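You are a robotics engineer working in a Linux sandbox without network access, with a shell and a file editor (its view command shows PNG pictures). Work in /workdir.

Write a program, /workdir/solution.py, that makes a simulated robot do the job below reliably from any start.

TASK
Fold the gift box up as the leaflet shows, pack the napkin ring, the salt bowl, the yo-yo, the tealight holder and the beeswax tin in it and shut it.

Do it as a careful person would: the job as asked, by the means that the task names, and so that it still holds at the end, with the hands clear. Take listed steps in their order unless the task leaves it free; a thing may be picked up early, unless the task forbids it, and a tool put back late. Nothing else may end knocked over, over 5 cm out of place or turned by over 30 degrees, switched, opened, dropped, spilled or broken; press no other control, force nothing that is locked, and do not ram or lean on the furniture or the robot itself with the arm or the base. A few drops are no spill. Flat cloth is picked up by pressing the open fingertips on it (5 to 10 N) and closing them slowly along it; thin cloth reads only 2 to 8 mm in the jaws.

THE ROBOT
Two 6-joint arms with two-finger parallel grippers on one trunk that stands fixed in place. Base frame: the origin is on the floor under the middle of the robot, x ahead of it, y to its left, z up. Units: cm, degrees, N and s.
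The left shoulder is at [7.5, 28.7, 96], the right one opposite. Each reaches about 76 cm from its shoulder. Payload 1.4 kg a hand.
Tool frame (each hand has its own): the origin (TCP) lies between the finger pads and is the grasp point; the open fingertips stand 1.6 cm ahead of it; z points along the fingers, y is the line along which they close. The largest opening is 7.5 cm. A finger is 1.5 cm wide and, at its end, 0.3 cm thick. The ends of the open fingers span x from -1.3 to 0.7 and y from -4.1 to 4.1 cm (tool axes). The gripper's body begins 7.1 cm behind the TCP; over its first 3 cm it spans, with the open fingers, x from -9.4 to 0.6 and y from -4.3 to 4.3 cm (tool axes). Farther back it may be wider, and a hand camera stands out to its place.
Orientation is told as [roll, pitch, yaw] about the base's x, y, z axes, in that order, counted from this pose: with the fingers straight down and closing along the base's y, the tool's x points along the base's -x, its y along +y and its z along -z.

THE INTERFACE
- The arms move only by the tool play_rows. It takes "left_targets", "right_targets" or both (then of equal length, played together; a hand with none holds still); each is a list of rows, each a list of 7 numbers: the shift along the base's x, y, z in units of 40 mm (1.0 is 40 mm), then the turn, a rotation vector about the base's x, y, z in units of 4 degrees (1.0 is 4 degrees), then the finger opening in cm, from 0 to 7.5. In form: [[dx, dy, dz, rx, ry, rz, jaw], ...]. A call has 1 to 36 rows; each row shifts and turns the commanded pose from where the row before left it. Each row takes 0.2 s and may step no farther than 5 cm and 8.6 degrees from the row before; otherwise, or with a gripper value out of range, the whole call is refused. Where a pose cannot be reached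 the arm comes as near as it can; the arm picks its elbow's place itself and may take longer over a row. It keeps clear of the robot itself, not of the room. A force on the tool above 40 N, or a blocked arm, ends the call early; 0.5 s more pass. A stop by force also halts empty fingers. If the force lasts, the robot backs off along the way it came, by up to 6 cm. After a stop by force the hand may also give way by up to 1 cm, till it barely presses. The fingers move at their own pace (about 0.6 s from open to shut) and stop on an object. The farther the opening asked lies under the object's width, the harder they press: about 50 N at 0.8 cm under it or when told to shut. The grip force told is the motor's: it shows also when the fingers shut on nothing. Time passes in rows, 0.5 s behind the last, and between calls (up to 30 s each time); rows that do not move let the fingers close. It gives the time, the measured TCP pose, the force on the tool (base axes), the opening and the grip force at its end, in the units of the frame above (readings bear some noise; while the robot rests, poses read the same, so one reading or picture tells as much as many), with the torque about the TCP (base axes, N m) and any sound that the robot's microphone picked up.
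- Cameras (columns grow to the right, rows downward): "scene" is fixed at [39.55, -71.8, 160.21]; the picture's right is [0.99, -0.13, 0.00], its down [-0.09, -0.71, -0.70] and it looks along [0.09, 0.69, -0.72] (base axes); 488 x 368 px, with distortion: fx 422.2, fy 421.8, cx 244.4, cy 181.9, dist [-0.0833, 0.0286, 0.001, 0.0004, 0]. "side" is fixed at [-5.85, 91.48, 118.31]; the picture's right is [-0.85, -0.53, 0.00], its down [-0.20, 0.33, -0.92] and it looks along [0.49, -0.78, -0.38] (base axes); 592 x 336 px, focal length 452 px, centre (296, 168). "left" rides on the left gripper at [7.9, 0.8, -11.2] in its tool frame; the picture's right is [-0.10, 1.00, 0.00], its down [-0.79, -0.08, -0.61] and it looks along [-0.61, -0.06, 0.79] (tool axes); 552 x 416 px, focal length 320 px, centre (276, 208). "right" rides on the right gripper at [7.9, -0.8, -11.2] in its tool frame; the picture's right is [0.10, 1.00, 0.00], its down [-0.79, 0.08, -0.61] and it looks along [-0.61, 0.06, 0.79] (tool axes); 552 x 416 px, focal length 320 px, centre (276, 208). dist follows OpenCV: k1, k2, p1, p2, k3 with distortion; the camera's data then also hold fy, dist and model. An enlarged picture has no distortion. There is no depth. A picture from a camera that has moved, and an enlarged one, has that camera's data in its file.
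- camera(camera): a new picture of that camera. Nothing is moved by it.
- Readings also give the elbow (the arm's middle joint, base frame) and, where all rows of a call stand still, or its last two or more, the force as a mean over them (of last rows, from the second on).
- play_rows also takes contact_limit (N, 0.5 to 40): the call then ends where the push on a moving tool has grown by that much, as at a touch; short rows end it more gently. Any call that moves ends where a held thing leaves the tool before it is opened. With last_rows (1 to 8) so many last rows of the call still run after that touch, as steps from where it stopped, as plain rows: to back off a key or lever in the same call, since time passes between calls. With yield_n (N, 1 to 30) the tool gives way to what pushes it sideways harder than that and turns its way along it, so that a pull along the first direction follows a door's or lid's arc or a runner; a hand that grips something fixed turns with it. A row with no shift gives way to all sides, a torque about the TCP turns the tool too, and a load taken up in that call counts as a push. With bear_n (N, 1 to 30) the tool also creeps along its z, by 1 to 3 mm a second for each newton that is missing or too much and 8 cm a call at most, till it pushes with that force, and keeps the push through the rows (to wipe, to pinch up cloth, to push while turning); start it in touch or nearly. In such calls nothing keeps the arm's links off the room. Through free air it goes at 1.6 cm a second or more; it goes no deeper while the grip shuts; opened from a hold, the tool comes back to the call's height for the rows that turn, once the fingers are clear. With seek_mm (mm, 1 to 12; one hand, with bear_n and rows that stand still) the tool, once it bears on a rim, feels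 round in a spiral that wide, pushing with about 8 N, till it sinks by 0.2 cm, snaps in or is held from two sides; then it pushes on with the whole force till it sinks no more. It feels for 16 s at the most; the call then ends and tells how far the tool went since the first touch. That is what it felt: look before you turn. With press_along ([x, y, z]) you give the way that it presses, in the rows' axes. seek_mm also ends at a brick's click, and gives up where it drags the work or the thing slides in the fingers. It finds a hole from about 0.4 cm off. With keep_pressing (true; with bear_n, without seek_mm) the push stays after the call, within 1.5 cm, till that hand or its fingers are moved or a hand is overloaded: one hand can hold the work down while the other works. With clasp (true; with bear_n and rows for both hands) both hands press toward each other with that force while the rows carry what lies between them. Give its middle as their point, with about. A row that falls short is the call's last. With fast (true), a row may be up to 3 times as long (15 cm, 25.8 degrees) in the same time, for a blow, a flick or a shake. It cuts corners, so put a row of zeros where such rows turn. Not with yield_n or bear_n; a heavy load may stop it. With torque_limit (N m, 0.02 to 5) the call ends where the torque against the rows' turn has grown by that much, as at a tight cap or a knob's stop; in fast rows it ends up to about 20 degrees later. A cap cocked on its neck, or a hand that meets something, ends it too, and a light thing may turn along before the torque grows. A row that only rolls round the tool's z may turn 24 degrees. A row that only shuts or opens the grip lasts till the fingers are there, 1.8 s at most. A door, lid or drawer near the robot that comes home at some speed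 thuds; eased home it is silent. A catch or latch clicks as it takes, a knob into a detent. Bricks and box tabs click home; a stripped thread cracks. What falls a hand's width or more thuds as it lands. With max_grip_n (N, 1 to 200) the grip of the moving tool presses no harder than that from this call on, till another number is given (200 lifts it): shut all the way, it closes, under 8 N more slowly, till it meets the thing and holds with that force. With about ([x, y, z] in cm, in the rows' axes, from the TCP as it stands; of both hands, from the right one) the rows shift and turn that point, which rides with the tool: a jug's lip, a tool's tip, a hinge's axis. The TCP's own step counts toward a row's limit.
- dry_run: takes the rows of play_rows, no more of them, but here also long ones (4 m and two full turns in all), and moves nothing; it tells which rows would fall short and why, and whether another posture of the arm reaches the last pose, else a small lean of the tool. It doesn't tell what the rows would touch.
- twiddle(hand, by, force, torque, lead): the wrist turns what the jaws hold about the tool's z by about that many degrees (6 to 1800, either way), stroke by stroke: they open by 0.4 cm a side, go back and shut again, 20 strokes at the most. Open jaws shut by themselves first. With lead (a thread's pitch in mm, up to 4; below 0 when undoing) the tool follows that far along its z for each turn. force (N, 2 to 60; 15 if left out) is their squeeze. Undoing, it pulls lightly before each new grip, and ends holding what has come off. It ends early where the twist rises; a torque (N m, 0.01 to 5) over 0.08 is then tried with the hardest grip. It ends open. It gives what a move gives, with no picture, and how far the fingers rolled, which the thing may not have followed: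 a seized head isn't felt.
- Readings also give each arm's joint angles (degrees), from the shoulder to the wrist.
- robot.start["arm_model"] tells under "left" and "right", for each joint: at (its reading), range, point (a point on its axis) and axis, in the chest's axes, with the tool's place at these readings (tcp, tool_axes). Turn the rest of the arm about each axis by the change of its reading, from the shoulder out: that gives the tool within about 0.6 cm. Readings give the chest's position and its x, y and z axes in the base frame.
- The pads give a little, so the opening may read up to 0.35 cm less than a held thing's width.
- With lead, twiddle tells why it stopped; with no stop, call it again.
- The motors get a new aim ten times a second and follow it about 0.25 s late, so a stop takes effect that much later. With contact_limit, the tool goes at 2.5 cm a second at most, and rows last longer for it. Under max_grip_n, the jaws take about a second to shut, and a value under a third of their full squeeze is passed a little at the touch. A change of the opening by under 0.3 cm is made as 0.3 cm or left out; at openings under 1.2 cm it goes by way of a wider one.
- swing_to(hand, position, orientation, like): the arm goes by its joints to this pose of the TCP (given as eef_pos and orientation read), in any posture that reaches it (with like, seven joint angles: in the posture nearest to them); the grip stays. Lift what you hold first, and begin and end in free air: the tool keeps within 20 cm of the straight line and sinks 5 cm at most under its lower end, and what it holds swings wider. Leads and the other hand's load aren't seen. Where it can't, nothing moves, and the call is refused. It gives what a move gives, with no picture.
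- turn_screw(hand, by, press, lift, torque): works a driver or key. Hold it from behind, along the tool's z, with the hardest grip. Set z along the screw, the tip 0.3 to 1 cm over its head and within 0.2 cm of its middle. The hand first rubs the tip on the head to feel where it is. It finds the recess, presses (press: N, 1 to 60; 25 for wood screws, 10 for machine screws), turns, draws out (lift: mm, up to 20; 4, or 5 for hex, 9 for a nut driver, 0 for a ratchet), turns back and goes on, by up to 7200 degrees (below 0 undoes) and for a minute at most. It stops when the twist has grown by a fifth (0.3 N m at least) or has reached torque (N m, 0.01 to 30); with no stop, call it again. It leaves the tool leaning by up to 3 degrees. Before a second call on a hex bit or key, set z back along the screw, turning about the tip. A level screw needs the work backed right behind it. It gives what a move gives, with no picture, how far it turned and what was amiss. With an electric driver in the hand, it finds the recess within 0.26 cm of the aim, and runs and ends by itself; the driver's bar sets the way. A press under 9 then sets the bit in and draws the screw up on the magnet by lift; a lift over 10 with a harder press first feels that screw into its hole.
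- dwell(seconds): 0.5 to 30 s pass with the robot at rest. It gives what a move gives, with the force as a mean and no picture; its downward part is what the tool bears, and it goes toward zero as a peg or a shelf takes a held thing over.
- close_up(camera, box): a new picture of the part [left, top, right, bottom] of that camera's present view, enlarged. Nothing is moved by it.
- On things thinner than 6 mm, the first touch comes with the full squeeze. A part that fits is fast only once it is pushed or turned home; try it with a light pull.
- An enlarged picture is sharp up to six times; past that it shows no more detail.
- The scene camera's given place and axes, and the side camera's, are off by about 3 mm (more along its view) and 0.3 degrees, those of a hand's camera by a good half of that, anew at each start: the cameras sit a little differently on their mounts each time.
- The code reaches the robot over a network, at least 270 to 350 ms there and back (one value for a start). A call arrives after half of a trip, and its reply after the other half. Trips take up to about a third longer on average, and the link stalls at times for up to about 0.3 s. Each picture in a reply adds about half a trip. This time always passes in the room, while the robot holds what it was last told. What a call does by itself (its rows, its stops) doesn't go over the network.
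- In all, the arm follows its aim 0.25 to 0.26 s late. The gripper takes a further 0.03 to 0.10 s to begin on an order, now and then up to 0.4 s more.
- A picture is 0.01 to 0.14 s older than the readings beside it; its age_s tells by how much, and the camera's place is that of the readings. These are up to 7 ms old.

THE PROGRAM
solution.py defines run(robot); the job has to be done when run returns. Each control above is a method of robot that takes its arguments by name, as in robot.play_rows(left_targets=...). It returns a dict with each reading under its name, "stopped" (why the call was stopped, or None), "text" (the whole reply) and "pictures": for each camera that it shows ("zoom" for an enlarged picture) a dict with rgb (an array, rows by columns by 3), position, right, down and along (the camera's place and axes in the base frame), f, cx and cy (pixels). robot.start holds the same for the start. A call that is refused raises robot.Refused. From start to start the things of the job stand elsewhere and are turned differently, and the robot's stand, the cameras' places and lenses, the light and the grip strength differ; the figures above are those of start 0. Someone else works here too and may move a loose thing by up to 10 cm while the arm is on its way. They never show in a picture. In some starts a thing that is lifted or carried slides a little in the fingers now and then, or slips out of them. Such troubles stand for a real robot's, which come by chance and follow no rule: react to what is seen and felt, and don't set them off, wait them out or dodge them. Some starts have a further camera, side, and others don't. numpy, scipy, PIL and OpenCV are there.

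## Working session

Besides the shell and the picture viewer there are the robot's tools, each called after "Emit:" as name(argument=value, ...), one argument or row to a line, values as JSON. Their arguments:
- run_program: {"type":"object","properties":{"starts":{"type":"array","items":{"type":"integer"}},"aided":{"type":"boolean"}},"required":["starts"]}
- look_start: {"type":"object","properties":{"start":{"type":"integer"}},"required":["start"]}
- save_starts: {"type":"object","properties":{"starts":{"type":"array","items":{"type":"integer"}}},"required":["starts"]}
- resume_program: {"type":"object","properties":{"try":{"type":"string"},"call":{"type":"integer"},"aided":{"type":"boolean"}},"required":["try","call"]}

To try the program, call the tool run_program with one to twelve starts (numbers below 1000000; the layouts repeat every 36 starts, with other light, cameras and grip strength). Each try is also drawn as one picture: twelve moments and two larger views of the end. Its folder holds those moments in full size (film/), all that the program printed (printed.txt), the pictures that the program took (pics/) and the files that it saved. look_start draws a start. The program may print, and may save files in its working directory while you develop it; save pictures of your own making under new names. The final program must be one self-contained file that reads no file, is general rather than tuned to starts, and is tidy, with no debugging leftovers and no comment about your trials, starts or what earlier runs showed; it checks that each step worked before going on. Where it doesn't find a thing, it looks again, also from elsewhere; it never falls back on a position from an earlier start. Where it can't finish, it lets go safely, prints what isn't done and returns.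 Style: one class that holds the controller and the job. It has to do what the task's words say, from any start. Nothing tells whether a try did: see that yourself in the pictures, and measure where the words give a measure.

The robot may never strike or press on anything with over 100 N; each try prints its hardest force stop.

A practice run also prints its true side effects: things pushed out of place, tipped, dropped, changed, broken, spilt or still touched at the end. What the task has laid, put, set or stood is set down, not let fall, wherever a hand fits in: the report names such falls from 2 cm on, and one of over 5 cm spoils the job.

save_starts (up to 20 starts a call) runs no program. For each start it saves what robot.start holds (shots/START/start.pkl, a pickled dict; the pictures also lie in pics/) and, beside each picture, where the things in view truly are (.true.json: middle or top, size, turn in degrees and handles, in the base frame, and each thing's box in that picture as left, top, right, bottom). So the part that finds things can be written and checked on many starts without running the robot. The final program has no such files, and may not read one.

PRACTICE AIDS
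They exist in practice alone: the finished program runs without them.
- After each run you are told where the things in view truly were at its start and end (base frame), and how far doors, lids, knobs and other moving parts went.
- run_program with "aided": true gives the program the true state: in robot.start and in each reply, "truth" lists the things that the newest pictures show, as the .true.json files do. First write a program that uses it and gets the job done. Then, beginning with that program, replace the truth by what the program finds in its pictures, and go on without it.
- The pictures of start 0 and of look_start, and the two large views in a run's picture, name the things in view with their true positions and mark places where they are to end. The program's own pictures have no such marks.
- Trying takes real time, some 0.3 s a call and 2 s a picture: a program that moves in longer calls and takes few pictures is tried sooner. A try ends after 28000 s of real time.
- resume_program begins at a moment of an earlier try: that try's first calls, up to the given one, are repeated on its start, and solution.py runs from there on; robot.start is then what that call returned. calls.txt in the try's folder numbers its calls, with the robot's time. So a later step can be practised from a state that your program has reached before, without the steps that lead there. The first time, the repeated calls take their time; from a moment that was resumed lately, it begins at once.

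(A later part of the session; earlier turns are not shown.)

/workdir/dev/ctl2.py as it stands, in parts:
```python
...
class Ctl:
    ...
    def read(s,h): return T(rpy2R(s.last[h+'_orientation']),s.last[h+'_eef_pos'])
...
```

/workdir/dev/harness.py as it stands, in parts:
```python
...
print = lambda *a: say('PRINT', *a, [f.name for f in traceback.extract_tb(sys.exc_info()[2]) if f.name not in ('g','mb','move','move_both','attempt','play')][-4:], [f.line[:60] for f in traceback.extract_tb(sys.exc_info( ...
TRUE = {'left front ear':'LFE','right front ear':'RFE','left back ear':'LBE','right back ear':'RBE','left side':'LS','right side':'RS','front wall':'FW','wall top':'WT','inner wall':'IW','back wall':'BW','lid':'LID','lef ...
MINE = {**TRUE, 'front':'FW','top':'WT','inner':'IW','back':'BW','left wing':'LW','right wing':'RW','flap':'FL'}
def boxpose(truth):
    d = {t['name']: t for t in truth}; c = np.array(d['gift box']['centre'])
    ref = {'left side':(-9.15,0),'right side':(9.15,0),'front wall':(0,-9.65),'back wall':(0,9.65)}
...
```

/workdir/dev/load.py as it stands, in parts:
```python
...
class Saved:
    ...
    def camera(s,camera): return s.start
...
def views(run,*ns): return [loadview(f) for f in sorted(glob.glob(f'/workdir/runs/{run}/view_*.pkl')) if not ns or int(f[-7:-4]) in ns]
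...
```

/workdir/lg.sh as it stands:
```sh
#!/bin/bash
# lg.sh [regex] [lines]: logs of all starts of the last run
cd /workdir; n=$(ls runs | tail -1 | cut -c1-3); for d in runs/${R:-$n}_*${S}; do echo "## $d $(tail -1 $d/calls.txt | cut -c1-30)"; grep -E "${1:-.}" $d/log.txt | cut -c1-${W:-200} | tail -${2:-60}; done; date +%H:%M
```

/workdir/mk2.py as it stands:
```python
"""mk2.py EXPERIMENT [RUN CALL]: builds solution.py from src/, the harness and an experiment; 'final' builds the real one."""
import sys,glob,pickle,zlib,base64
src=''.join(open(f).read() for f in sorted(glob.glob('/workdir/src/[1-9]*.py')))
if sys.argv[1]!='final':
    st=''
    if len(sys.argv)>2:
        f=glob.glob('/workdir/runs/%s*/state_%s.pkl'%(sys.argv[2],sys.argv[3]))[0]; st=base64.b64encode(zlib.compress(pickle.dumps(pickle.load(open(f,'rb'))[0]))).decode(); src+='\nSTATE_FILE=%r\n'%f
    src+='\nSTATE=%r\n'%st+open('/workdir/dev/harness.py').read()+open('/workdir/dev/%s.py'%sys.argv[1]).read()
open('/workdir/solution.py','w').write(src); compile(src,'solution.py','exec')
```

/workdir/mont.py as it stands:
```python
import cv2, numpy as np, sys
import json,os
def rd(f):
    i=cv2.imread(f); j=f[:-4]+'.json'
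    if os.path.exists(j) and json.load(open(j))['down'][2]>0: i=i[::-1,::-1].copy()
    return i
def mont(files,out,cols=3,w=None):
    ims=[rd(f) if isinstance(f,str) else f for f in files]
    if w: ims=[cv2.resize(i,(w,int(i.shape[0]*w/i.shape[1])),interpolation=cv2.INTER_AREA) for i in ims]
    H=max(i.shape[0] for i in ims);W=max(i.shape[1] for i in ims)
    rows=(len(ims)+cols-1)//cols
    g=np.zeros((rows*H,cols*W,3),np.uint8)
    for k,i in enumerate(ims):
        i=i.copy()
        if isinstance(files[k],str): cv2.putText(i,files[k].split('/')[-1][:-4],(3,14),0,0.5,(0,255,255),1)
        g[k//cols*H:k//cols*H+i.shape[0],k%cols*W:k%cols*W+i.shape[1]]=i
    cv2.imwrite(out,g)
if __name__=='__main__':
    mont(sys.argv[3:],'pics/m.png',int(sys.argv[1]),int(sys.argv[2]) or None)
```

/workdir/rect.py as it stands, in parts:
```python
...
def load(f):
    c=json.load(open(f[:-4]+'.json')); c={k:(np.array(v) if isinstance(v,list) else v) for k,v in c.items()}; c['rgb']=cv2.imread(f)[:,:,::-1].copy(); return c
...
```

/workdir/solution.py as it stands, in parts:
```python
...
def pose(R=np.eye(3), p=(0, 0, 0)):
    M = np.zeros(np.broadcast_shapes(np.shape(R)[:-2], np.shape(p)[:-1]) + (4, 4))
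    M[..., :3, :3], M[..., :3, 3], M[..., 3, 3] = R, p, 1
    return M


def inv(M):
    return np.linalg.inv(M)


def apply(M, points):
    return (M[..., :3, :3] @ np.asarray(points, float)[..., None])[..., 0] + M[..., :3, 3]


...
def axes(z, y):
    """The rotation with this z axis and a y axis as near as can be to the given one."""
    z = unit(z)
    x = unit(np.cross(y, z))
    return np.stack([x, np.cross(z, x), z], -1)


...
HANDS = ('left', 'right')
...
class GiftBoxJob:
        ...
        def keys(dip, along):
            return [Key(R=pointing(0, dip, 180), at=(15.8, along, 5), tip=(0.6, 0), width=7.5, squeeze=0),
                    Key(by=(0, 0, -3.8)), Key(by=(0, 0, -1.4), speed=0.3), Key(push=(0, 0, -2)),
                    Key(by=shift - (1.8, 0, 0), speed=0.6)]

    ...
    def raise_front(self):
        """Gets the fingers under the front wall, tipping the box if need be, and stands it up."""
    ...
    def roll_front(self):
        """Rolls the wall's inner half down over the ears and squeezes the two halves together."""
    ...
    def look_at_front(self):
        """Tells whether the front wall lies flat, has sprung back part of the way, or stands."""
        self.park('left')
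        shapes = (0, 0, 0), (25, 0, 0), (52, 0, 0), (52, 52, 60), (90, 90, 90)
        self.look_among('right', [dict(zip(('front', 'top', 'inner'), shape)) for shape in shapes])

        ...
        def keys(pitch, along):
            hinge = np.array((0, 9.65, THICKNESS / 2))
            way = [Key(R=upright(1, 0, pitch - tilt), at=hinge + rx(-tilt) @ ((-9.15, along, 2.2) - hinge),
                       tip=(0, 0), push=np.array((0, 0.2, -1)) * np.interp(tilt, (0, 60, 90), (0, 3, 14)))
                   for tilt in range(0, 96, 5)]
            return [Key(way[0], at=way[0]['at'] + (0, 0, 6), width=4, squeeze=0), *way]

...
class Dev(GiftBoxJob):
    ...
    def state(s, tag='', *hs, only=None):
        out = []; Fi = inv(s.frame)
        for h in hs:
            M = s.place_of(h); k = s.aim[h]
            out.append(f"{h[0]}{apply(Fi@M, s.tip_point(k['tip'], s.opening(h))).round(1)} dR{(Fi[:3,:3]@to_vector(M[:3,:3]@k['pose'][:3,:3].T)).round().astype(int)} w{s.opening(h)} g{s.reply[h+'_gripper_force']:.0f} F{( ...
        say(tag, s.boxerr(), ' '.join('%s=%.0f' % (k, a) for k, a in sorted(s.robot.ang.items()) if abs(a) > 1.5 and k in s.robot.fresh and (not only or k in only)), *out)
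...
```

```bash
cd /workdir; W=170 ./lg.sh 'PRINT|rror|GAVE|DONE|thud|force on' 14
```

```text
## runs/094_start10 647 2229.8 s camera
PRINT Trouble in folding the right wing: the right wing springs back ['fold_wing'] []
DONE LS=90 LFE=90 LBE=89 FW=89 WT=87 IW=92 BW=88 LW=95 RS=90 LID=92 RBE=90 RFE=90 RW=97 FL=87
## runs/094_start13 440 1468.8 s camera
   > 209 stopped in row 15 (left hand): the force on the tool passed its limit at 40 N (the readings are from after the stop); the commande
PRINT Trouble in raising the sides: stopped in row 15 (left hand): the force on the tool passed its limit at 40 N (the readings are from after the stop) ['raise_sides', '
PRINT Trouble in folding the front wall: the front wall's tabs have not clicked home ['fold_front'] []
PRINT Trouble in folding the front wall: the front wall is not in the jaws ['fold_front', 'grip_front'] []
PRINT Trouble in folding the front wall: the front wall is not in the jaws ['fold_front', 'grip_front'] []
PRINT Trouble in folding the front wall: the front wall is not in the jaws ['fold_front', 'grip_front'] []
GAVE UP folding the front wall
## runs/094_start2 449 1505.0 s camera
   > 347 stopped in row 20 (right hand): the force on the tool passed its limit at 40 N (the readings are from after the stop); the command
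PRINT Trouble in folding the front wall: stopped in row 20 (right hand): the force on the tool passed its limit at 40 N (the readings are from after the stop) ['fold_fron
PRINT Trouble in folding the front wall: the front wall is not in the jaws ['fold_front', 'grip_front'] []
PRINT Trouble in folding the front wall: the front wall's tabs have not clicked home ['fold_front'] []
PRINT Trouble in folding the front wall: the front wall is not in the jaws ['fold_front', 'grip_front'] []
GAVE UP folding the front wall
## runs/094_start20 684 2286.6 s camera
   > 185 stopped in row 10 (left hand): the force on the tool passed its limit at 40 N (the readings are from after the stop); the commande
PRINT Trouble in raising the sides: stopped in row 10 (left hand): the force on the tool passed its limit at 40 N (the readings are from after the stop) ['raise_sides', '
PRINT Trouble in folding the front wall: the front wall is not in the jaws ['fold_front', 'grip_front'] []
PRINT Trouble in folding the front wall: the front wall's tabs have not clicked home ['fold_front'] []
PRINT Trouble in folding the right wing: the right wing springs back ['fold_wing'] []
DONE LS=90 LFE=90 LBE=90 FW=89 WT=88 IW=91 BW=87 LW=95 RS=90 LID=92 RBE=90 RFE=90 RW=91 FL=87
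## runs/094_start21 616 2086.3 s camera
DONE LS=90 LFE=90 LBE=90 FW=89 WT=89 IW=90 BW=88 RS=90 RFE=90 LW=98 LID=92 RBE=90 RW=95 FL=87
## runs/094_start28 540 1792.8 s camera
   > 214 stopped in row 11 (left hand): the force on the tool passed its limit at 40 N (the readings are from after the stop); the commande
PRINT Trouble in raising the sides: stopped in row 11 (left hand): the force on the tool passed its limit at 40 N (the readings are from after the stop) ['raise_sides', '
DONE LFE=90 IW=90 LS=91 WT=89 FW=89 LBE=90 RFE=90 RS=90 BW=88 LW=95 LID=92 RBE=90 RW=96 FL=87
## runs/094_start34 2237 5731.6 s camera
PRINT Trouble in packing the gifts: the gifts keep slipping ['pack'] []
PRINT Trouble in packing the gifts: the gifts keep slipping ['pack'] []
PRINT Trouble in packing the gifts: the gifts keep slipping ['pack'] []
PRINT Trouble in packing the gifts: the gifts keep slipping ['pack'] []
GAVE UP packing the gifts
## runs/094_start35 623 1989.2 s camera
   > 201 stopped in row 10 (left hand): the force on the tool passed its limit at 40 N (the readings are from after the stop); the commande
PRINT Trouble in raising the sides: stopped in row 10 (left hand): the force on the tool passed its limit at 40 N (the readings are from after the stop) ['raise_sides', '
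DONE LFE=90 LS=91 WT=88 IW=92 FW=89 LBE=90 RFE=90 BW=87 RS=90 LW=95 LID=92 RBE=90 RW=91 FL=87
23:53
```

```bash
cd /workdir; for s in 13 2 20; do echo "## $s"; awk '/== folding the left back ear/{f=1} f{print} /== folding the front wall/{f=0}' runs/094_start$s/log.txt | cut -c1-150; done; for s in 10 21 28 34 35; do echo "## $s"; grep -E '^(raise_front|roll_front|sink_tabs)|click' runs/094_start$s/log.txt | cut -c1-150; done
```

```text
## 13
== folding the left back ear call 319 t 1027 cpu 29
 look 324 r 1.00 (37.6,7.9,0) err-0.1,0.1,-0.0 
raise_front 9/5/4w0.0F3 14/8/8w0.2F28 91/15/11w6.0F8
roll_front 90/97/60w3.2F6 89/96/63w2.6F3 89/95/65w2.5F3 89/76/93w1.8F1
sink_tabs 89/74/96w1.7F4 89/74/97w1.7F18 89/75/90w3.0F1
sink_tabs 90/71/110w0.9F4 90/71/110w0.9F22 89/71/99w3.0F1
 look 355 r 0.95 (37.3,8.2,1) err0.0,-0.1,-0.2 
PRINT Trouble in folding the front wall: the front wall's tabs have not clicked home ['fold_front'] []
 look 359 l 0.88!LS 0.96 (37.8,8.0,1) err0.5,-0.3,0.1 
 look 363 r 0.98 (37.4,8.4,1) err0.1,0.0,0.1 
raise_front 51/51/62w0.2F1 51/51/62w0.2F11 84/45/56w6.0F4
roll_front 59/39/63w4.3F7 57/38/64w4.3F2 57/34/68w4.2F2 57/32/70w4.2F2
sink_tabs 56/33/70w4.2F6 56/35/66w4.2F20 58/34/66w4.2F4
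PRINT Trouble in folding the front wall: the front wall is not in the jaws ['fold_front', 'grip_front'] []
 look 383 l 0.61 (38.5,6.3,1) err0.7,-3.2,0.2 
 look 387 r 0.78!RS 0.94 (37.3,9.3,0) err-0.4,-0.1,-0.7 
raise_front 50/42/64w0.2F2 50/42/64w0.2F15 82/42/58w6.0F6
roll_front 55/36/80w4.6F11 43/48/66w4.2F5 42/48/66w4.1F3 42/48/66w4.1F4
sink_tabs 45/47/56w3.7F10 44/47/56w3.7F22 45/47/56w3.7F4
PRINT Trouble in folding the front wall: the front wall is not in the jaws ['fold_front', 'grip_front'] []
 look 407 l 0.56!BW!LS 0.66!BW (38.2,7.8,-0) err0.7,-3.4,0.3 
 look 411 r 0.89 (37.8,10.9,-0) err0.2,-0.3,0.5 
 look 419 l 0.88!RS 0.95 (37.6,7.6,-0) err0.2,-0.4,-0.7 LS=84/82
slide_box 83/82w7.0F2
raise_front 46/42/51w7.0F3 46/42/51w0.0F1 46/42/51w0.0F1
roll_front 50/41/76w4.5F9 40/50/68w4.2F3 39/50/68w4.2F4 39/50/68w4.2F3
sink_tabs 40/52/61w4.0F8 43/48/54w3.6F22 44/48/54w3.6F6
PRINT Trouble in folding the front wall: the front wall is not in the jaws ['fold_front', 'grip_front'] []
 look 440 l 0.56!BW (37.6,7.6,-0) err-0.8,-3.3,-0.1 
 look 440 l 0.74!LS 0.93 (39.0,11.0,1) err0.6,0.1,1.1 
GAVE UP folding the front wall
## 2
== folding the left back ear call 332 t 1076 cpu 31
 look 337 r 1.00 (38.0,8.5,1) err-0.3,0.4,-0.1 
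raise_front 2/0/0w0.0F2 26/8/7w0.2F18 91/31/11w6.0F9
   > 347 stopped in row 20 (right hand): the force on the tool passed its limit at 40 N (the readings are from after the stop); the command
roll_front 
PRINT Trouble in folding the front wall: stopped in row 20 (right hand): the force on the tool passed its limit at 40 N (the readings are from after t
   > 349 stopped in row 1 (right hand): the held thing left the tool; the commanded pose is now the measured one
 look 355 l 0.71!IW 0.71!IW (38.2,9.3,1) err-0.2,0.2,-0.3 
 look 359 r 1.00 (38.2,9.5,2) err-0.2,0.4,0.1 
raise_front 51/56/29w0.2F1 51/56/29w0.2F15 83/55/29w6.2F3
roll_front 62/43/40w3.5F10 59/42/40w3.4F2 66/28/22w1.6F11 90/-5/11w0.2F10
sink_tabs 90/-5/11w0.3F13 90/-5/11w0.3F28 66/15/20w3.0F9
PRINT Trouble in folding the front wall: the front wall is not in the jaws ['fold_front', 'grip_front'] []
 look 379 l 0.71!LS 0.86 (38.7,11.9,3) err0.4,0.4,1.1 
 look 383 r 0.71 (38.6,9.8,3) err0.1,-1.6,0.9 
 look 391 l 0.65!RS 0.71 (37.8,5.8,-0) err-0.2,-3.5,-0.5 LS=85/82
slide_box 83/?w7.0F0
raise_front 51/14/22w7.0F1 51/14/22w0.0F1 51/14/22w0.0F1
roll_front 83/56/48w3.3F19 82/53/53w3.0F16 85/31/78w2.4F14 88/-2/113w1.5F15
sink_tabs 90/12/130w0.7F19 90/14/129w0.7F32 77/26/89w3.0F14
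sink_tabs 88/-2/128w0.7F17 90/0/133w0.6F32 89/38/109w3.1F7
 look 419 r 0.86!RS 1.00 (37.0,6.2,-0) err-0.1,-0.1,0.1 
PRINT Trouble in folding the front wall: the front wall's tabs have not clicked home ['fold_front'] []
 look 424 l 0.93 (36.8,6.1,-1) err-0.3,-0.3,-0.7 
 look 429 r 0.82!LS 0.97 (36.7,6.2,-0) err-0.4,-0.1,0.1 
raise_front 49/22/78w0.2F1 49/22/78w0.2F12 77/22/78w6.2F3
roll_front 61/22/78w4.2F7 59/22/77w4.2F2 59/22/77w4.2F2 59/22/77w4.2F1
sink_tabs 59/22/77w4.2F5 59/22/77w4.2F22 59/22/77w4.2F3
PRINT Trouble in folding the front wall: the front wall is not in the jaws ['fold_front', 'grip_front'] []
 look 449 l 0.54!BW!LS 0.67!BW (37.5,3.9,1) err0.4,-2.9,0.3 
GAVE UP folding the front wall
## 20
== folding the left back ear call 360 t 1147 cpu 36
 look 364 r 1.00 (41.8,7.6,0) err-0.5,0.4,-0.1 
raise_front 2/1/0w0.0F1 26/8/7w0.2F18 91/17/11w6.0F8
roll_front 91/91/24w3.1F17 91/93/25w2.1F13 91/99/29w1.7F13 90/98/58w1.1F14
sink_tabs 90/98/58w1.1F17 90/98/58w1.1F30 89/96/56w3.0F3
PRINT Trouble in folding the front wall: the front wall is not in the jaws ['fold_front', 'grip_front'] []
 look 388 l 0.98 (41.7,7.7,0) err-0.3,0.2,0.1 
 look 392 r 1.00 (41.4,8.0,0) err-0.5,0.4,0.2 
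sink_tabs 90/72/109w0.9F6 90/72/108w0.9F24 90/70/109w2.9F2
 look 405 r 1.00 (41.5,7.7,0) err-0.5,0.1,0.3 
PRINT Trouble in folding the front wall: the front wall's tabs have not clicked home ['fold_front'] []
 look 409 l 0.99 (41.7,7.8,0) err-0.3,0.1,0.1 
 look 413 r 1.00 (41.4,8.0,1) err-0.6,0.4,0.3 
sink_tabs 90/72/109w0.9F4 90/72/108w0.9F22 90/76/103w2.9F5
   > 421 heard: click, click
 look 426 r 1.00 (41.5,7.8,1) err-0.5,0.1,0.1 
== folding the front wall call 426 t 1384 cpu 45
## 10
raise_front 2/0/0w0.0F4 26/8/7w0.2F17 91/22/11w6.0F7
roll_front 90/98/53w3.2F4 89/96/64w2.5F2 89/77/92w1.8F5 90/71/109w0.9F4
sink_tabs 90/72/108w0.8F4 90/72/108w0.8F20 90/74/104w2.9F1
sink_tabs 90/75/105w0.9F5 90/75/105w0.9F24 90/76/103w3.0F2
   > 371 heard: click, click
## 21
raise_front 2/0/0w0.0F2 27/8/7w0.2F19 91/34/12w6.0F8
roll_front 89/93/64w3.2F7 89/93/67w2.5F1 90/72/109w0.9F3 90/71/109w0.8F1
sink_tabs 90/72/109w0.9F5 90/73/107w0.9F20 90/74/105w3.0F2
   > 402 heard: click, click
sink_tabs 90/74/106w0.9F5 90/80/100w0.9F19 90/80/99w3.0F1
## 28
raise_front 2/1/0w0.0F3 27/8/7w0.2F17 91/30/11w5.9F10
roll_front 91/89/19w3.2F20 91/92/21w2.2F15 91/99/24w1.7F16 90/98/58w1.1F16
sink_tabs 90/98/58w1.1F18 90/99/57w1.1F31 89/96/58w3.1F4
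sink_tabs 90/71/109w0.8F5 90/72/108w0.8F23 90/78/101w3.0F2
   > 363 heard: click, click
## 34
raise_front 2/0/0w0.0F2 25/8/7w0.2F19 91/29/11w6.0F8
roll_front 90/98/54w3.2F6 89/97/62w2.6F2 89/79/89w1.9F2 90/72/109w0.8F4
sink_tabs 90/72/108w0.8F4 90/72/108w0.9F19 90/74/104w3.0F2
   > 675 heard: click, click
sink_tabs 90/75/105w0.9F7 90/81/100w0.9F18 90/80/99w3.0F2
## 35
raise_front 2/1/0w0.0F2 26/8/7w0.2F17 91/23/11w5.9F8
roll_front 90/98/54w3.2F5 89/97/61w2.6F2 89/75/95w1.7F7 90/71/110w0.8F4
sink_tabs 90/71/109w0.9F5 90/71/109w0.9F19 88/70/95w3.0F1
sink_tabs 90/70/110w0.9F5 90/78/102w0.9F19 90/78/101w3.0F2
   > 407 heard: click, click
```

```bash
cd /workdir; grep -E '^(cal|gifts|transfer|==|PRINT)' runs/094_start34/log.txt | cut -c1-150 | uniq -c | head -40
```

```text
      1 cal 22 0.7 err-0.2,-0.3,-0.2 edge 17.0
      1 == finding the blank call 80 t 181 cpu 10
      1 gifts napk:-0.3,-0.2 teal:-0.1,0.0,1 salt:-0.4,0.0 yo-y:-0.2,-0.1 bees:-0.2,-0.1 depth 57.0
      1 == finding the gifts call 123 t 270 cpu 13
      1 transfer right napkin ring 0.6 0 w0.0F3 w0.0F0 w0.0F0
      1 transfer right napkin ring 0.6 0 w0.0F2 w0.0F1 w0.0F0
      2 transfer right napkin ring 0.6 0 w0.0F1 w0.0F1 w0.0F1
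      1 transfer right napkin ring 0.6 0 w0.0F1 w0.0F1 w0.0F2
      1 transfer right napkin ring 0.6 0 w0.0F1 w0.0F1 w0.0F1
      1 transfer right napkin ring 0.6 0 w0.0F1 w0.0F6 w0.0F1
      1 transfer right napkin ring 0.6 0 w0.0F1 w0.0F0 w0.0F1
      1 transfer right napkin ring 0.6 0 w0.0F2 w0.0F1 w0.0F2
      1 transfer right napkin ring 0.6 0 w0.0F2 w0.0F1 w0.0F1
      1 transfer right napkin ring 0.6 0 w0.0F1 w0.0F1 w0.0F2
      1 transfer right napkin ring 0.6 0 w0.0F3 w0.0F2 w0.0F0
      1 transfer right napkin ring 0.6 0 w0.0F1 w0.0F3 w0.0F1
      1 transfer right napkin ring 0.6 0 w0.0F1 w0.0F1 w0.0F1
      1 == making room call 492 t 1113 cpu 57
      1 == raising the sides call 564 t 1382 cpu 65
      1 == creasing the left side call 583 t 1465 cpu 67
      1 == creasing the right side call 595 t 1524 cpu 69
      1 == folding the right front ear call 609 t 1587 cpu 70
      1 == folding the right back ear call 623 t 1649 cpu 71
      1 == folding the left front ear call 637 t 1711 cpu 72
      1 == folding the left back ear call 651 t 1770 cpu 73
      1 == folding the front wall call 686 t 1892 cpu 76
      1 == folding the back wall call 699 t 1947 cpu 78
      1 == folding the left wing call 742 t 2120 cpu 84
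      1 == folding the right wing call 776 t 2244 cpu 89
      1 == folding the flap call 792 t 2301 cpu 91
      1 == creasing the lid call 801 t 2342 cpu 92
      1 transfer right napkin ring 0.6 0 w0.0F2 w0.0F3 w0.1F1
      1 transfer right napkin ring 0.6 0 w0.0F1 w0.0F1 w0.1F1
      1 transfer right napkin ring 0.6 0 w0.1F1 w0.1F1 w0.0F1
      1 transfer right napkin ring 0.6 0 w0.0F1 w0.0F1 w0.0F0
      1 transfer right napkin ring 0.6 0 w0.1F2 w0.1F1 w0.0F0
      1 transfer right napkin ring 0.6 0 w0.0F2 w0.0F1 w0.0F1
      1 transfer right napkin ring 0.6 0 w0.0F1 w0.0F1 w0.1F1
      1 transfer right napkin ring 0.6 0 w0.0F0 w0.0F3 w0.1F1
      1 transfer right napkin ring 0.6 0 w0.0F1 w0.0F1 w0.0F1
```

```bash
cd /workdir; ls runs/094_start20/pics | wc -l; ls runs/094_start20/pics | tail -5; sed -n 365,384p runs/094_start20/calls.txt | cut -c1-100; for s in 2 10 13 20 21 28 34 35; do echo "## $s"; python3 - <<E
exec(open('/workdir/dev/load.py').read())
import re
L=open('runs/094_start$s/log.txt').read(); n=int(re.search(r'left back ear call \d+.*\n look (\d+)',L)[1])
v=views('094_start$s',n)[0]
print({TRUE[t['name'][9:]]:round(t['now']) for t in v['truth'] if t['name'][9:] in TRUE and t['now']>3})
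E
done; cat dev/g3.py
```

```text
208
732_right.png
743_right.json
743_right.png
752_right.json
752_right.png
365 1170.2 s play_rows
366 1176.8 s play_rows
367 1181.0 s play_rows
368 1182.9 s play_rows
369 1185.5 s play_rows
370 1188.8 s play_rows
371 1191.7 s play_rows
372 1195.2 s play_rows
373 1198.5 s play_rows
374 1203.4 s play_rows
375 1205.5 s play_rows
376 1207.6 s play_rows
377 1209.7 s play_rows
378 1215.5 s dwell
379 1217.2 s play_rows
380 1219.5 s play_rows
381 1223.6 s play_rows
382 1226.3 s play_rows
383 1230.5 s play_rows
384 1233.3 s play_rows
## 2
{'LFE': 89, 'RFE': 87, 'LS': 83, 'RS': 82, 'LBE': 87, 'RBE': 89}
## 10
{'LFE': 87, 'RFE': 74, 'RS': 82, 'LS': 83, 'RBE': 92, 'LBE': 88}
## 13
{'RFE': 93, 'LFE': 88, 'RS': 82, 'LS': 83, 'RBE': 89}
## 20
{'RFE': 92, 'LFE': 88, 'RS': 81, 'LS': 82, 'RBE': 92, 'LBE': 89}
## 21
{'RFE': 87, 'LFE': 88, 'RS': 82, 'LS': 84, 'RBE': 91}
## 28
{'RFE': 88, 'LFE': 86, 'RS': 82, 'LS': 83, 'RBE': 94}
## 34
{'LS': 91, 'LFE': 90, 'LW': 99, 'LBE': 89, 'WT': 89, 'IW': 90, 'FW': 89, 'BW': 40, 'LID': 8}
## 35
{'RFE': 92, 'LFE': 85, 'RS': 81, 'LS': 84}
def experiment(robot):
    s=Dev(robot); m=s.move_both
    def mb(paths,**o):
        h=list(paths)[0]; keys=paths[h]
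        if o.get('hold')==10:
            for i in range(len(keys)):
                m({h:keys[i:i+1]}); 
                if i in (0,1,2,3,5): s.robot.camera(camera='scene')
                s.state(' part','left',only=('BW','LID','LBE','RBE','LW','RW')); say(s.robot.true['gift box']['centre'],s.robot.true['gift box lid']['centre'])
            raise KeyError
        else: m(paths,**o)
    s.move_both=mb
    s.shut()
```

```bash
cd /workdir; ls runs/094_start20/pics/*.png | xargs -n1 basename | tr '\n' ' ' | cut -c1-1800; ls runs/094_start20/film; head -c 600 runs/094_start20/pics/752_right.json
```

```text
000_left.png 000_right.png 000_scene.png 000_side.png 002_scene.png 004_right.png 006_left.png 009_side.png 016_left.png 020_left.png 024_left.png 028_left.png 032_left.png 036_left.png 040_left.png 044_left.png 048_left.png 052_left.png 056_left.png 064_right.png 068_right.png 072_right.png 076_right.png 080_right.png 083_right.png 087_right.png 091_right.png 094_right.png 098_right.png 101_right.png 106_right.png 110_right.png 113_right.png 117_right.png 121_right.png 124_right.png 128_right.png 131_right.png 137_left.png 140_left.png 144_left.png 147_left.png 153_right.png 165_right.png 176_right.png 188_left.png 201_right.png 219_left.png 228_left.png 233_left.png 237_left.png 247_left.png 257_left.png 268_left.png 276_left.png 286_left.png 296_left.png 305_left.png 313_left.png 326_left.png 334_left.png 347_left.png 362_right.png 378_left.png 387_right.png 400_right.png 415_left.png 419_right.png 445_left.png 449_right.png 463_right.png 467_left.png 471_right.png 485_right.png 489_left.png 498_left.png 503_right.png 511_left.png 520_left.png 530_left.png 540_left.png 547_left.png 557_left.png 566_left.png 576_left.png 585_left.png 594_left.png 608_left.png 612_right.png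 619_left.png 629_left.png 638_left.png 648_left.png 654_left.png 664_left.png 676_right.png 680_right.png 691_right.png 701_right.png 711_right.png 721_right.png 732_right.png 743_right.png 752_right.png 
00_0s.png
01_45s.png
02_112s.png
03_206s.png
04_330s.png
05_511s.png
06_753s.png
07_944s.png
08_1170s.png
09_1525s.png
10_1889s.png
11_2287s.png
{"position": [19.94, -14.15, 114.62], "right": [-0.7011, 0.7093, 0.0739], "down": [0.4294, 0.3371, 0.8378], "along": [0.5694, 0.6191, -0.5409], "f": 319.6, "cx": 276.0, "cy": 208.0, "age_s": 0.022}
```

```bash
cd /workdir; cat > dev/g3.py <<'E'
def zoom(s,tag,at=(0,-8,4),r=14):
    for cam in ('scene',):
        p=s.robot.start['pictures'].get(cam) or s.robot.camera(camera=cam)['pictures'][cam]
        M=pose(axes(p['along'],p['down']),p['position']); c=apply(inv(M)@s.box,at); u,v=c[:2]/c[2]*p['f']+(p['cx'],p['cy']); k=r*p['f']/c[2]
        z=s.robot.close_up(camera=cam,box=[int(u-k),int(v-k*.7),int(u+k),int(v+k*.7)])['pictures']['zoom']; cv2.imwrite(f'z_{tag}.png',z['rgb'][...,::-1])
    for cam in HANDS: cv2.imwrite(f'z_{tag}_{cam}.png',s.robot.camera(camera=cam)['pictures'][cam]['rgb'][...,::-1])
def fine(s,only,pics=()):
    m=s.move_both; n=[0]
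    def mb(paths,**o):
        h=list(paths)[0]; keys=paths[h]
        for i in range(len(keys)):
            m({h:keys[i:i+1]},**{k:v for k,v in o.items() if k!='hold' or i==len(keys)-1}); n[0]+=1
            s.state(' k%d'%n[0],h,only=only)
            if n[0] in pics: zoom(s,'%02d'%n[0])
    s.move_both=mb
def experiment(robot):
    s=Dev(robot); only=('FW','WT','IW','LS','RS','LFE','RFE')
    s.look_at_front(); s.raise_front(); s.state('up','right',only=only)
    fine(s,only,(1,3,5))
    s.roll_front()
E
python3 mk2.py g3 094_start2/ 332 2>&1 | tail -1; grep STATE_FILE solution.py | head -1
```

```text
IndexError: list index out of range
```

```bash
cd /workdir; python3 mk2.py g3 094_start2 332 2>&1 | tail -1; grep STATE_FILE solution.py | head -1
```

```text
STATE_FILE='/workdir/runs/094_start28/state_332.pkl'
```

Emit:
resume_program(
  try="094_start2",
  call=332,
  aided=true,
)

```text
start 2: the program ran to its end; ended at 1220 s after 53 calls; force stops 0; side effects: gift box is still touched; gift box left side is still touched; picture: runs/095_start2/film.png
truly, at the start (base frame, cm): gift box middle [37.4, 25.1, 74.1], turned 39.0 degrees; napkin ring middle [34.9, -2.9, 75.2], turned -60.0 degrees; gift box inside top [37.3, 25.2, 74.3], turned 39.0 degrees; salt bowl middle [31.3, -24.8, 75.2], turned -178.0 degrees; yo-yo middle [59.8, -5.6, 75.2], turned 168.0 degrees; tealight holder middle [50.6, -7.8, 75.2], turned 174.0 degrees; beeswax tin middle [51.3, -18.3, 75.0], turned 7.0 degrees; gift box left side middle [28.4, 17.7, 74.1], turned to 0.0 degrees (shut 90.0, open 0.0); gift box left front ear middle [36.2, 8.3, 74.1], turned to -0.0 degrees (shut 90.0, open 0.0); gift box front wall middle [45.1, 15.7, 74.1],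 turned to -0.0 degrees (shut 90.0, open 0.0); gift box wall top middle [46.9, 13.5, 74.1], turned to -0.0 degrees (shut 90.0, open 0.0); gift box inner wall middle [48.6, 11.4, 74.1], turned to -0.0 degrees (shut 90.0, open 0.0); gift box left back ear middle [20.8, 27.1, 74.1], turned to 0.0 degrees (shut 90.0, open 0.0); gift box back wall middle [29.8, 34.5, 74.1], turned to -0.0 degrees (shut 90.0, open 0.0); gift box right side middle [46.4, 32.4, 74.1], turned to 0.0 degrees (shut 90.0, open 0.0); gift box right front ear middle [54.2, 22.9, 74.1], turned to -0.0 degrees (shut 90.0, open 0.0)
truly, at the end (base frame, cm): gift box middle [40.3, 4.4, 74.1], turned -1.0 degrees; napkin ring middle [59.1, -14.6, 75.2], turned -90.0 degrees; gift box inside top [40.3, 4.6, 74.3], turned -1.0 degrees; salt bowl middle [58.1, -23.3, 75.2], turned -178.0 degrees; yo-yo middle [51.8, -29.7, 75.2], turned 137.0 degrees; tealight holder middle [45.0, -24.6, 75.2], turned 150.0 degrees; beeswax tin middle [51.3, -18.3, 75.0], turned 7.0 degrees; gift box left back ear middle [33.9, 14.0, 76.8], turned to 86.7 degrees (shut 90.0, open 0.0); gift box left side middle [30.9, 4.6, 76.6], turned to 86.2 degrees (shut 90.0, open 0.0); gift box left front ear middle [33.7, -4.9, 76.8], turned to 88.7 degrees (shut 90.0, open 0.0); gift box front wall middle [40.0, -7.7, 74.2], turned to 1.0 degrees (shut 90.0, open 0.0); gift box right front ear middle [46.7, -5.2, 77.0], turned to 86.6 degrees (shut 90.0, open 0.0); gift box right side middle [49.8, 4.2, 76.6], turned to 81.2 degrees (shut 90.0, open 0.0); gift box back wall middle [40.5, 16.5, 74.1], turned to 0.0 degrees (shut 90.0, open 0.0); gift box wall top middle [40.0, -10.5, 74.2], turned to -0.1 degrees (shut 90.0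, open 0.0); gift box right back ear middle [47.2, 13.7, 77.0], turned to 88.6 degrees (shut 90.0, open 0.0)
truly, parts that move: gift box left side turns from 90 (shut) to 0 (open) degrees: 0 at the start, 0 to 140.6 on the way, 86.2 at the end; gift box left front ear turns from 90 (shut) to 0 (open) degrees: -0 at the start, -12.6 to 151.6 on the way, 88.7 at the end; gift box front wall turns from 90 (shut) to 0 (open) degrees: -0 at the start, -14.8 to 1.1 on the way, 1 at the end; gift box wall top turns from 90 (shut) to 0 (open) degrees: -0 at the start, -5.7 to -0 on the way, -0.1 at the end; gift box inner wall turns from 90 (shut) to 0 (open) degrees: -0 at the start, -4.4 to 0.8 on the way, 0.8 at the end; gift box left back ear turns from 90 (shut) to 0 (open) degrees: 0 at the start, -12.5 to 148.5 on the way, 86.7 at the end; gift box back wall turns from 90 (shut) to 0 (open) degrees: -0 at the start, -0.2 to 5.6 on the way, 0 at the end; gift box right side turns from 90 (shut) to 0 (open) degrees: 0 at the start, 0 to 136.9 on the way, 81.2 at the end
```

```bash
cd /workdir; ./lg.sh; d=runs/$(ls runs | tail -1); python3 mont.py 3 520 $d/z_*.png
```

```text
## runs/095_start2 385 1219.7 s dwell
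   > resync left
   > resync right
 look 339 r 0.69!RS 0.88 (36.6,8.6,3) err-1.8,0.6,1.4 
 look 347 l 0.88 (38.3,10.5,2) err-1.8,3.4,4.8 RS=76/82
 look 354 l 0.74 (39.1,9.7,2) err-0.3,4.9,3.1 LS=84/81
up err-1.2,5.2,2.5 LFE=89 LS=86 RFE=87 RS=81 r[-0.1 -6.   7.4] dR[2 0 0] w5.99 g0 F[-2 -1  1]
 k1 err-1.2,5.2,2.5 LFE=89 LS=86 RFE=87 RS=81 r[-0.8 -6.6  3. ] dR[-3  1  0] w5.99 g0 F[-4 -4  0]
   > 367 7.39 times; it has an f, cx and cy of its own
 k2 err-1.2,5.2,2.5 LFE=89 LS=86 RFE=87 RS=81 r[-0.7 -6.6  3.1] dR[-3  1  0] w5.99 g0 F[-1 -1  1]
 k3 err-1.2,5.2,2.5 LFE=89 LS=86 RFE=87 RS=81 r[-0.7 -7.1  1.4] dR[-3  1  0] w4.4 g0 F[-2 -3  0]
   > 373 7.39 times; it has an f, cx and cy of its own
 k4 err-1.2,5.3,2.6 LFE=89 LS=86 RFE=87 RS=81 r[-0.6 -7.2  0.7] dR[-2  1  0] w3.7 g0 F[-2 -3  3]
 k5 err-1.2,5.3,2.6 LFE=89 LS=86 RFE=87 RS=81 r[-0.5 -7.4  0.6] dR[-1  1  0] w3.18 g0 F[-2 -1  7]
   > 379 7.39 times; it has an f, cx and cy of its own
 k6 err-1.2,5.3,2.6 LFE=89 LS=86 RFE=87 RS=81 r[-0.1 -9.1  0.8] dR[0 1 0] w0.0 g14 F[4 4 1]
 k7 err-1.2,5.3,2.6 LFE=89 LS=86 RFE=87 RS=81 r[-0.2 -9.1  0.7] dR[0 1 0] w0.0 g14 F[0 2 1]
 k8 err-1.2,5.3,2.6 LFE=89 LS=86 RFE=87 RS=81 r[-0.2 -9.1  0.7] dR[0 1 0] w0.0 g14 F[1 2 2]
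00:29
```

```bash
cd /workdir; sed -i "s#runs/%s\*/state#runs/%s/state#" mk2.py; sed -i "s/'stops so far','taken')):/'stops so far','taken')) and 'of its own' not in l:/" dev/harness.py; python3 mk2.py g3 094_start2 332 2>&1 | tail -1; grep STATE_FILE solution.py | head -1
```

```text
STATE_FILE='/workdir/runs/094_start2/state_332.pkl'
```

Emit:
resume_program(
  try="094_start2",
  call=332,
  aided=true,
)

```text
start 2: the program ran to its end; ended at 1158 s after 35 calls; force stops 0; side effects: gift box is still touched; gift box front is still touched; gift box inner is still touched; gift box left side is still touched; picture: runs/096_start2/film.png
truly, at the start (base frame, cm): gift box middle [37.4, 25.1, 74.1], turned 39.0 degrees; napkin ring middle [34.9, -2.9, 75.2], turned -60.0 degrees; gift box inside top [37.3, 25.2, 74.3], turned 39.0 degrees; salt bowl middle [31.3, -24.8, 75.2], turned -178.0 degrees; yo-yo middle [59.8, -5.6, 75.2], turned 168.0 degrees; tealight holder middle [50.6, -7.8, 75.2], turned 174.0 degrees; beeswax tin middle [51.3, -18.3, 75.0], turned 7.0 degrees; gift box left side middle [28.4, 17.7, 74.1], turned to 0.0 degrees (shut 90.0, open 0.0); gift box left front ear middle [36.2, 8.3, 74.1], turned to -0.0 degrees (shut 90.0, open 0.0); gift box front wall middle [45.1, 15.7, 74.1], turned to -0.0 degrees (shut 90.0, open 0.0); gift box wall top middle [46.9, 13.5, 74.1], turned to -0.0 degrees (shut 90.0, open 0.0); gift box inner wall middle [48.6, 11.4, 74.1], turned to -0.0 degrees (shut 90.0, open 0.0); gift box left back ear middle [20.8, 27.1, 74.1], turned to 0.0 degrees (shut 90.0, open 0.0); gift box back wall middle [29.8, 34.5, 74.1], turned to -0.0 degrees (shut 90.0, open 0.0); gift box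 right side middle [46.4, 32.4, 74.1], turned to 0.0 degrees (shut 90.0, open 0.0); gift box right front ear middle [54.2, 22.9, 74.1], turned to -0.0 degrees (shut 90.0, open 0.0)
truly, at the end (base frame, cm): gift box middle [38.3, 8.0, 74.1], turned 2.0 degrees; napkin ring middle [59.1, -14.6, 75.2], turned -90.0 degrees; gift box inside top [38.3, 8.2, 74.3], turned 2.0 degrees; salt bowl middle [58.1, -23.3, 75.2], turned -178.0 degrees; yo-yo middle [51.8, -29.7, 75.2], turned 137.0 degrees; tealight holder middle [45.0, -24.6, 75.2], turned 150.0 degrees; beeswax tin middle [51.3, -18.3, 75.0], turned 7.0 degrees; gift box front wall middle [38.7, -1.6, 76.6], turned to 90.0 degrees (shut 90.0, open 0.0); gift box inner wall middle [38.6, -1.0, 76.9], turned to 109.0 degrees (shut 90.0, open 0.0); gift box wall top middle [38.7, -1.3, 79.2], turned to 71.2 degrees (shut 90.0, open 0.0); gift box left side middle [29.2, 7.7, 76.6], turned to 90.3 degrees (shut 90.0, open 0.0); gift box left front ear middle [32.5, -1.5, 76.6], turned to 89.6 degrees (shut 90.0, open 0.0); gift box left back ear middle [31.6, 17.3, 76.6], turned to 86.7 degrees (shut 90.0, open 0.0); gift box right front ear middle [45.0, -1.1, 76.7], turned to 89.6 degrees (shut 90.0, open 0.0); gift box back wall middle [37.9, 20.2, 74.1], turned to 0.0 degrees (shut 90.0, open 0.0); gift box right side middle [47.6, 8.3, 76.6], turned to 88.4 degrees (shut 90.0, open 0.0)
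truly, parts that move: gift box left side turns from 90 (shut) to 0 (open) degrees: 0 at the start, 0 to 91.9 on the way, 90.3 at the end; gift box left front ear turns from 90 (shut) to 0 (open) degrees: -0 at the start, -0 to 109.8 on the way, 89.6 at the end; gift box front wall turns from 90 (shut) to 0 (open) degrees: -0 at the start, -0 to 91.3 on the way, 90 at the end; gift box wall top turns from 90 (shut) to 0 (open) degrees: -0 at the start, -0 to 97.9 on the way, 71.2 at the end; gift box inner wall turns from 90 (shut) to 0 (open) degrees: -0 at the start, -0 to 109 on the way, 109 at the end; gift box left back ear turns from 90 (shut) to 0 (open) degrees: 0 at the start, 0 to 86.9 on the way, 86.7 at the end; gift box back wall turns from 90 (shut) to 0 (open) degrees: -0 at the start, -0.1 to 9.3 on the way, 0 at the end; gift box right side turns from 90 (shut) to 0 (open) degrees: 0 at the start, 0 to 90.5 on the way, 88.4 at the end
```

```bash
cd /workdir; ./lg.sh; d=runs/$(ls runs | tail -1); python3 mont.py 3 520 $d/z_*.png
```

```text
## runs/096_start2 367 1157.5 s dwell
 look 337 r 1.00 (38.1,8.5,1) err-0.3,0.4,-0.2 
up err-0.3,0.5,-0.6 FW=91 IW=11 LFE=108 LS=90 RFE=96 RS=81 WT=29 r[-0.1 -8.3  7.2] dR[-2  1  0] w5.92 g0 F[-2 -8  3]
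 k1 err-0.3,0.5,-0.6 FW=91 IW=18 LFE=110 LS=90 RFE=99 RS=83 WT=60 r[-0.1 -7.4  5.9] dR[-2  1  0] w5.96 g0 F[-1 -7 11]
 k2 err-0.3,0.5,-0.6 FW=91 IW=17 LFE=105 LS=90 RFE=99 RS=85 WT=66 r[-0.2 -7.3  5.7] dR[-2  1  0] w5.96 g0 F[-1 -5  8]
 k3 err-0.3,0.4,-0.7 FW=91 IW=18 LFE=98 LS=90 RFE=98 RS=90 WT=87 r[-0.1 -7.   4.7] dR[-1  0  0] w4.4 g0 F[-2 -4  9]
 k4 err-0.3,0.4,-0.7 FW=91 IW=44 LFE=92 LS=90 RFE=93 RS=90 WT=98 r[-0.2 -6.2  1.6] dR[0 1 0] w3.7 g1 F[-1  0  3]
 k5 err-0.3,0.4,-0.7 FW=90 IW=54 LFE=91 LS=90 RFE=92 RS=90 WT=97 r[-0.1 -6.8  0.5] dR[-1  0  0] w3.26 g0 F[1 1 6]
 k6 err-0.3,0.5,-0.6 FW=89 IW=63 LFE=90 LS=90 RFE=90 RS=90 WT=96 r[-0.  -7.5  0.6] dR[1 0 0] w2.55 g10 F[3 3 0]
 k7 err-0.3,0.5,-0.6 FW=90 IW=109 LFE=90 LS=90 RFE=90 RS=88 WT=71 r[-0.  -9.   0.6] dR[0 0 0] w0.93 g13 F[2 2 1]
 k8 err-0.3,0.5,-0.6 FW=90 IW=109 LFE=90 LS=90 RFE=90 RS=88 WT=71 r[-0.1 -9.1  0.5] dR[0 0 0] w0.85 g53 F[-1  0  0]
00:38
```

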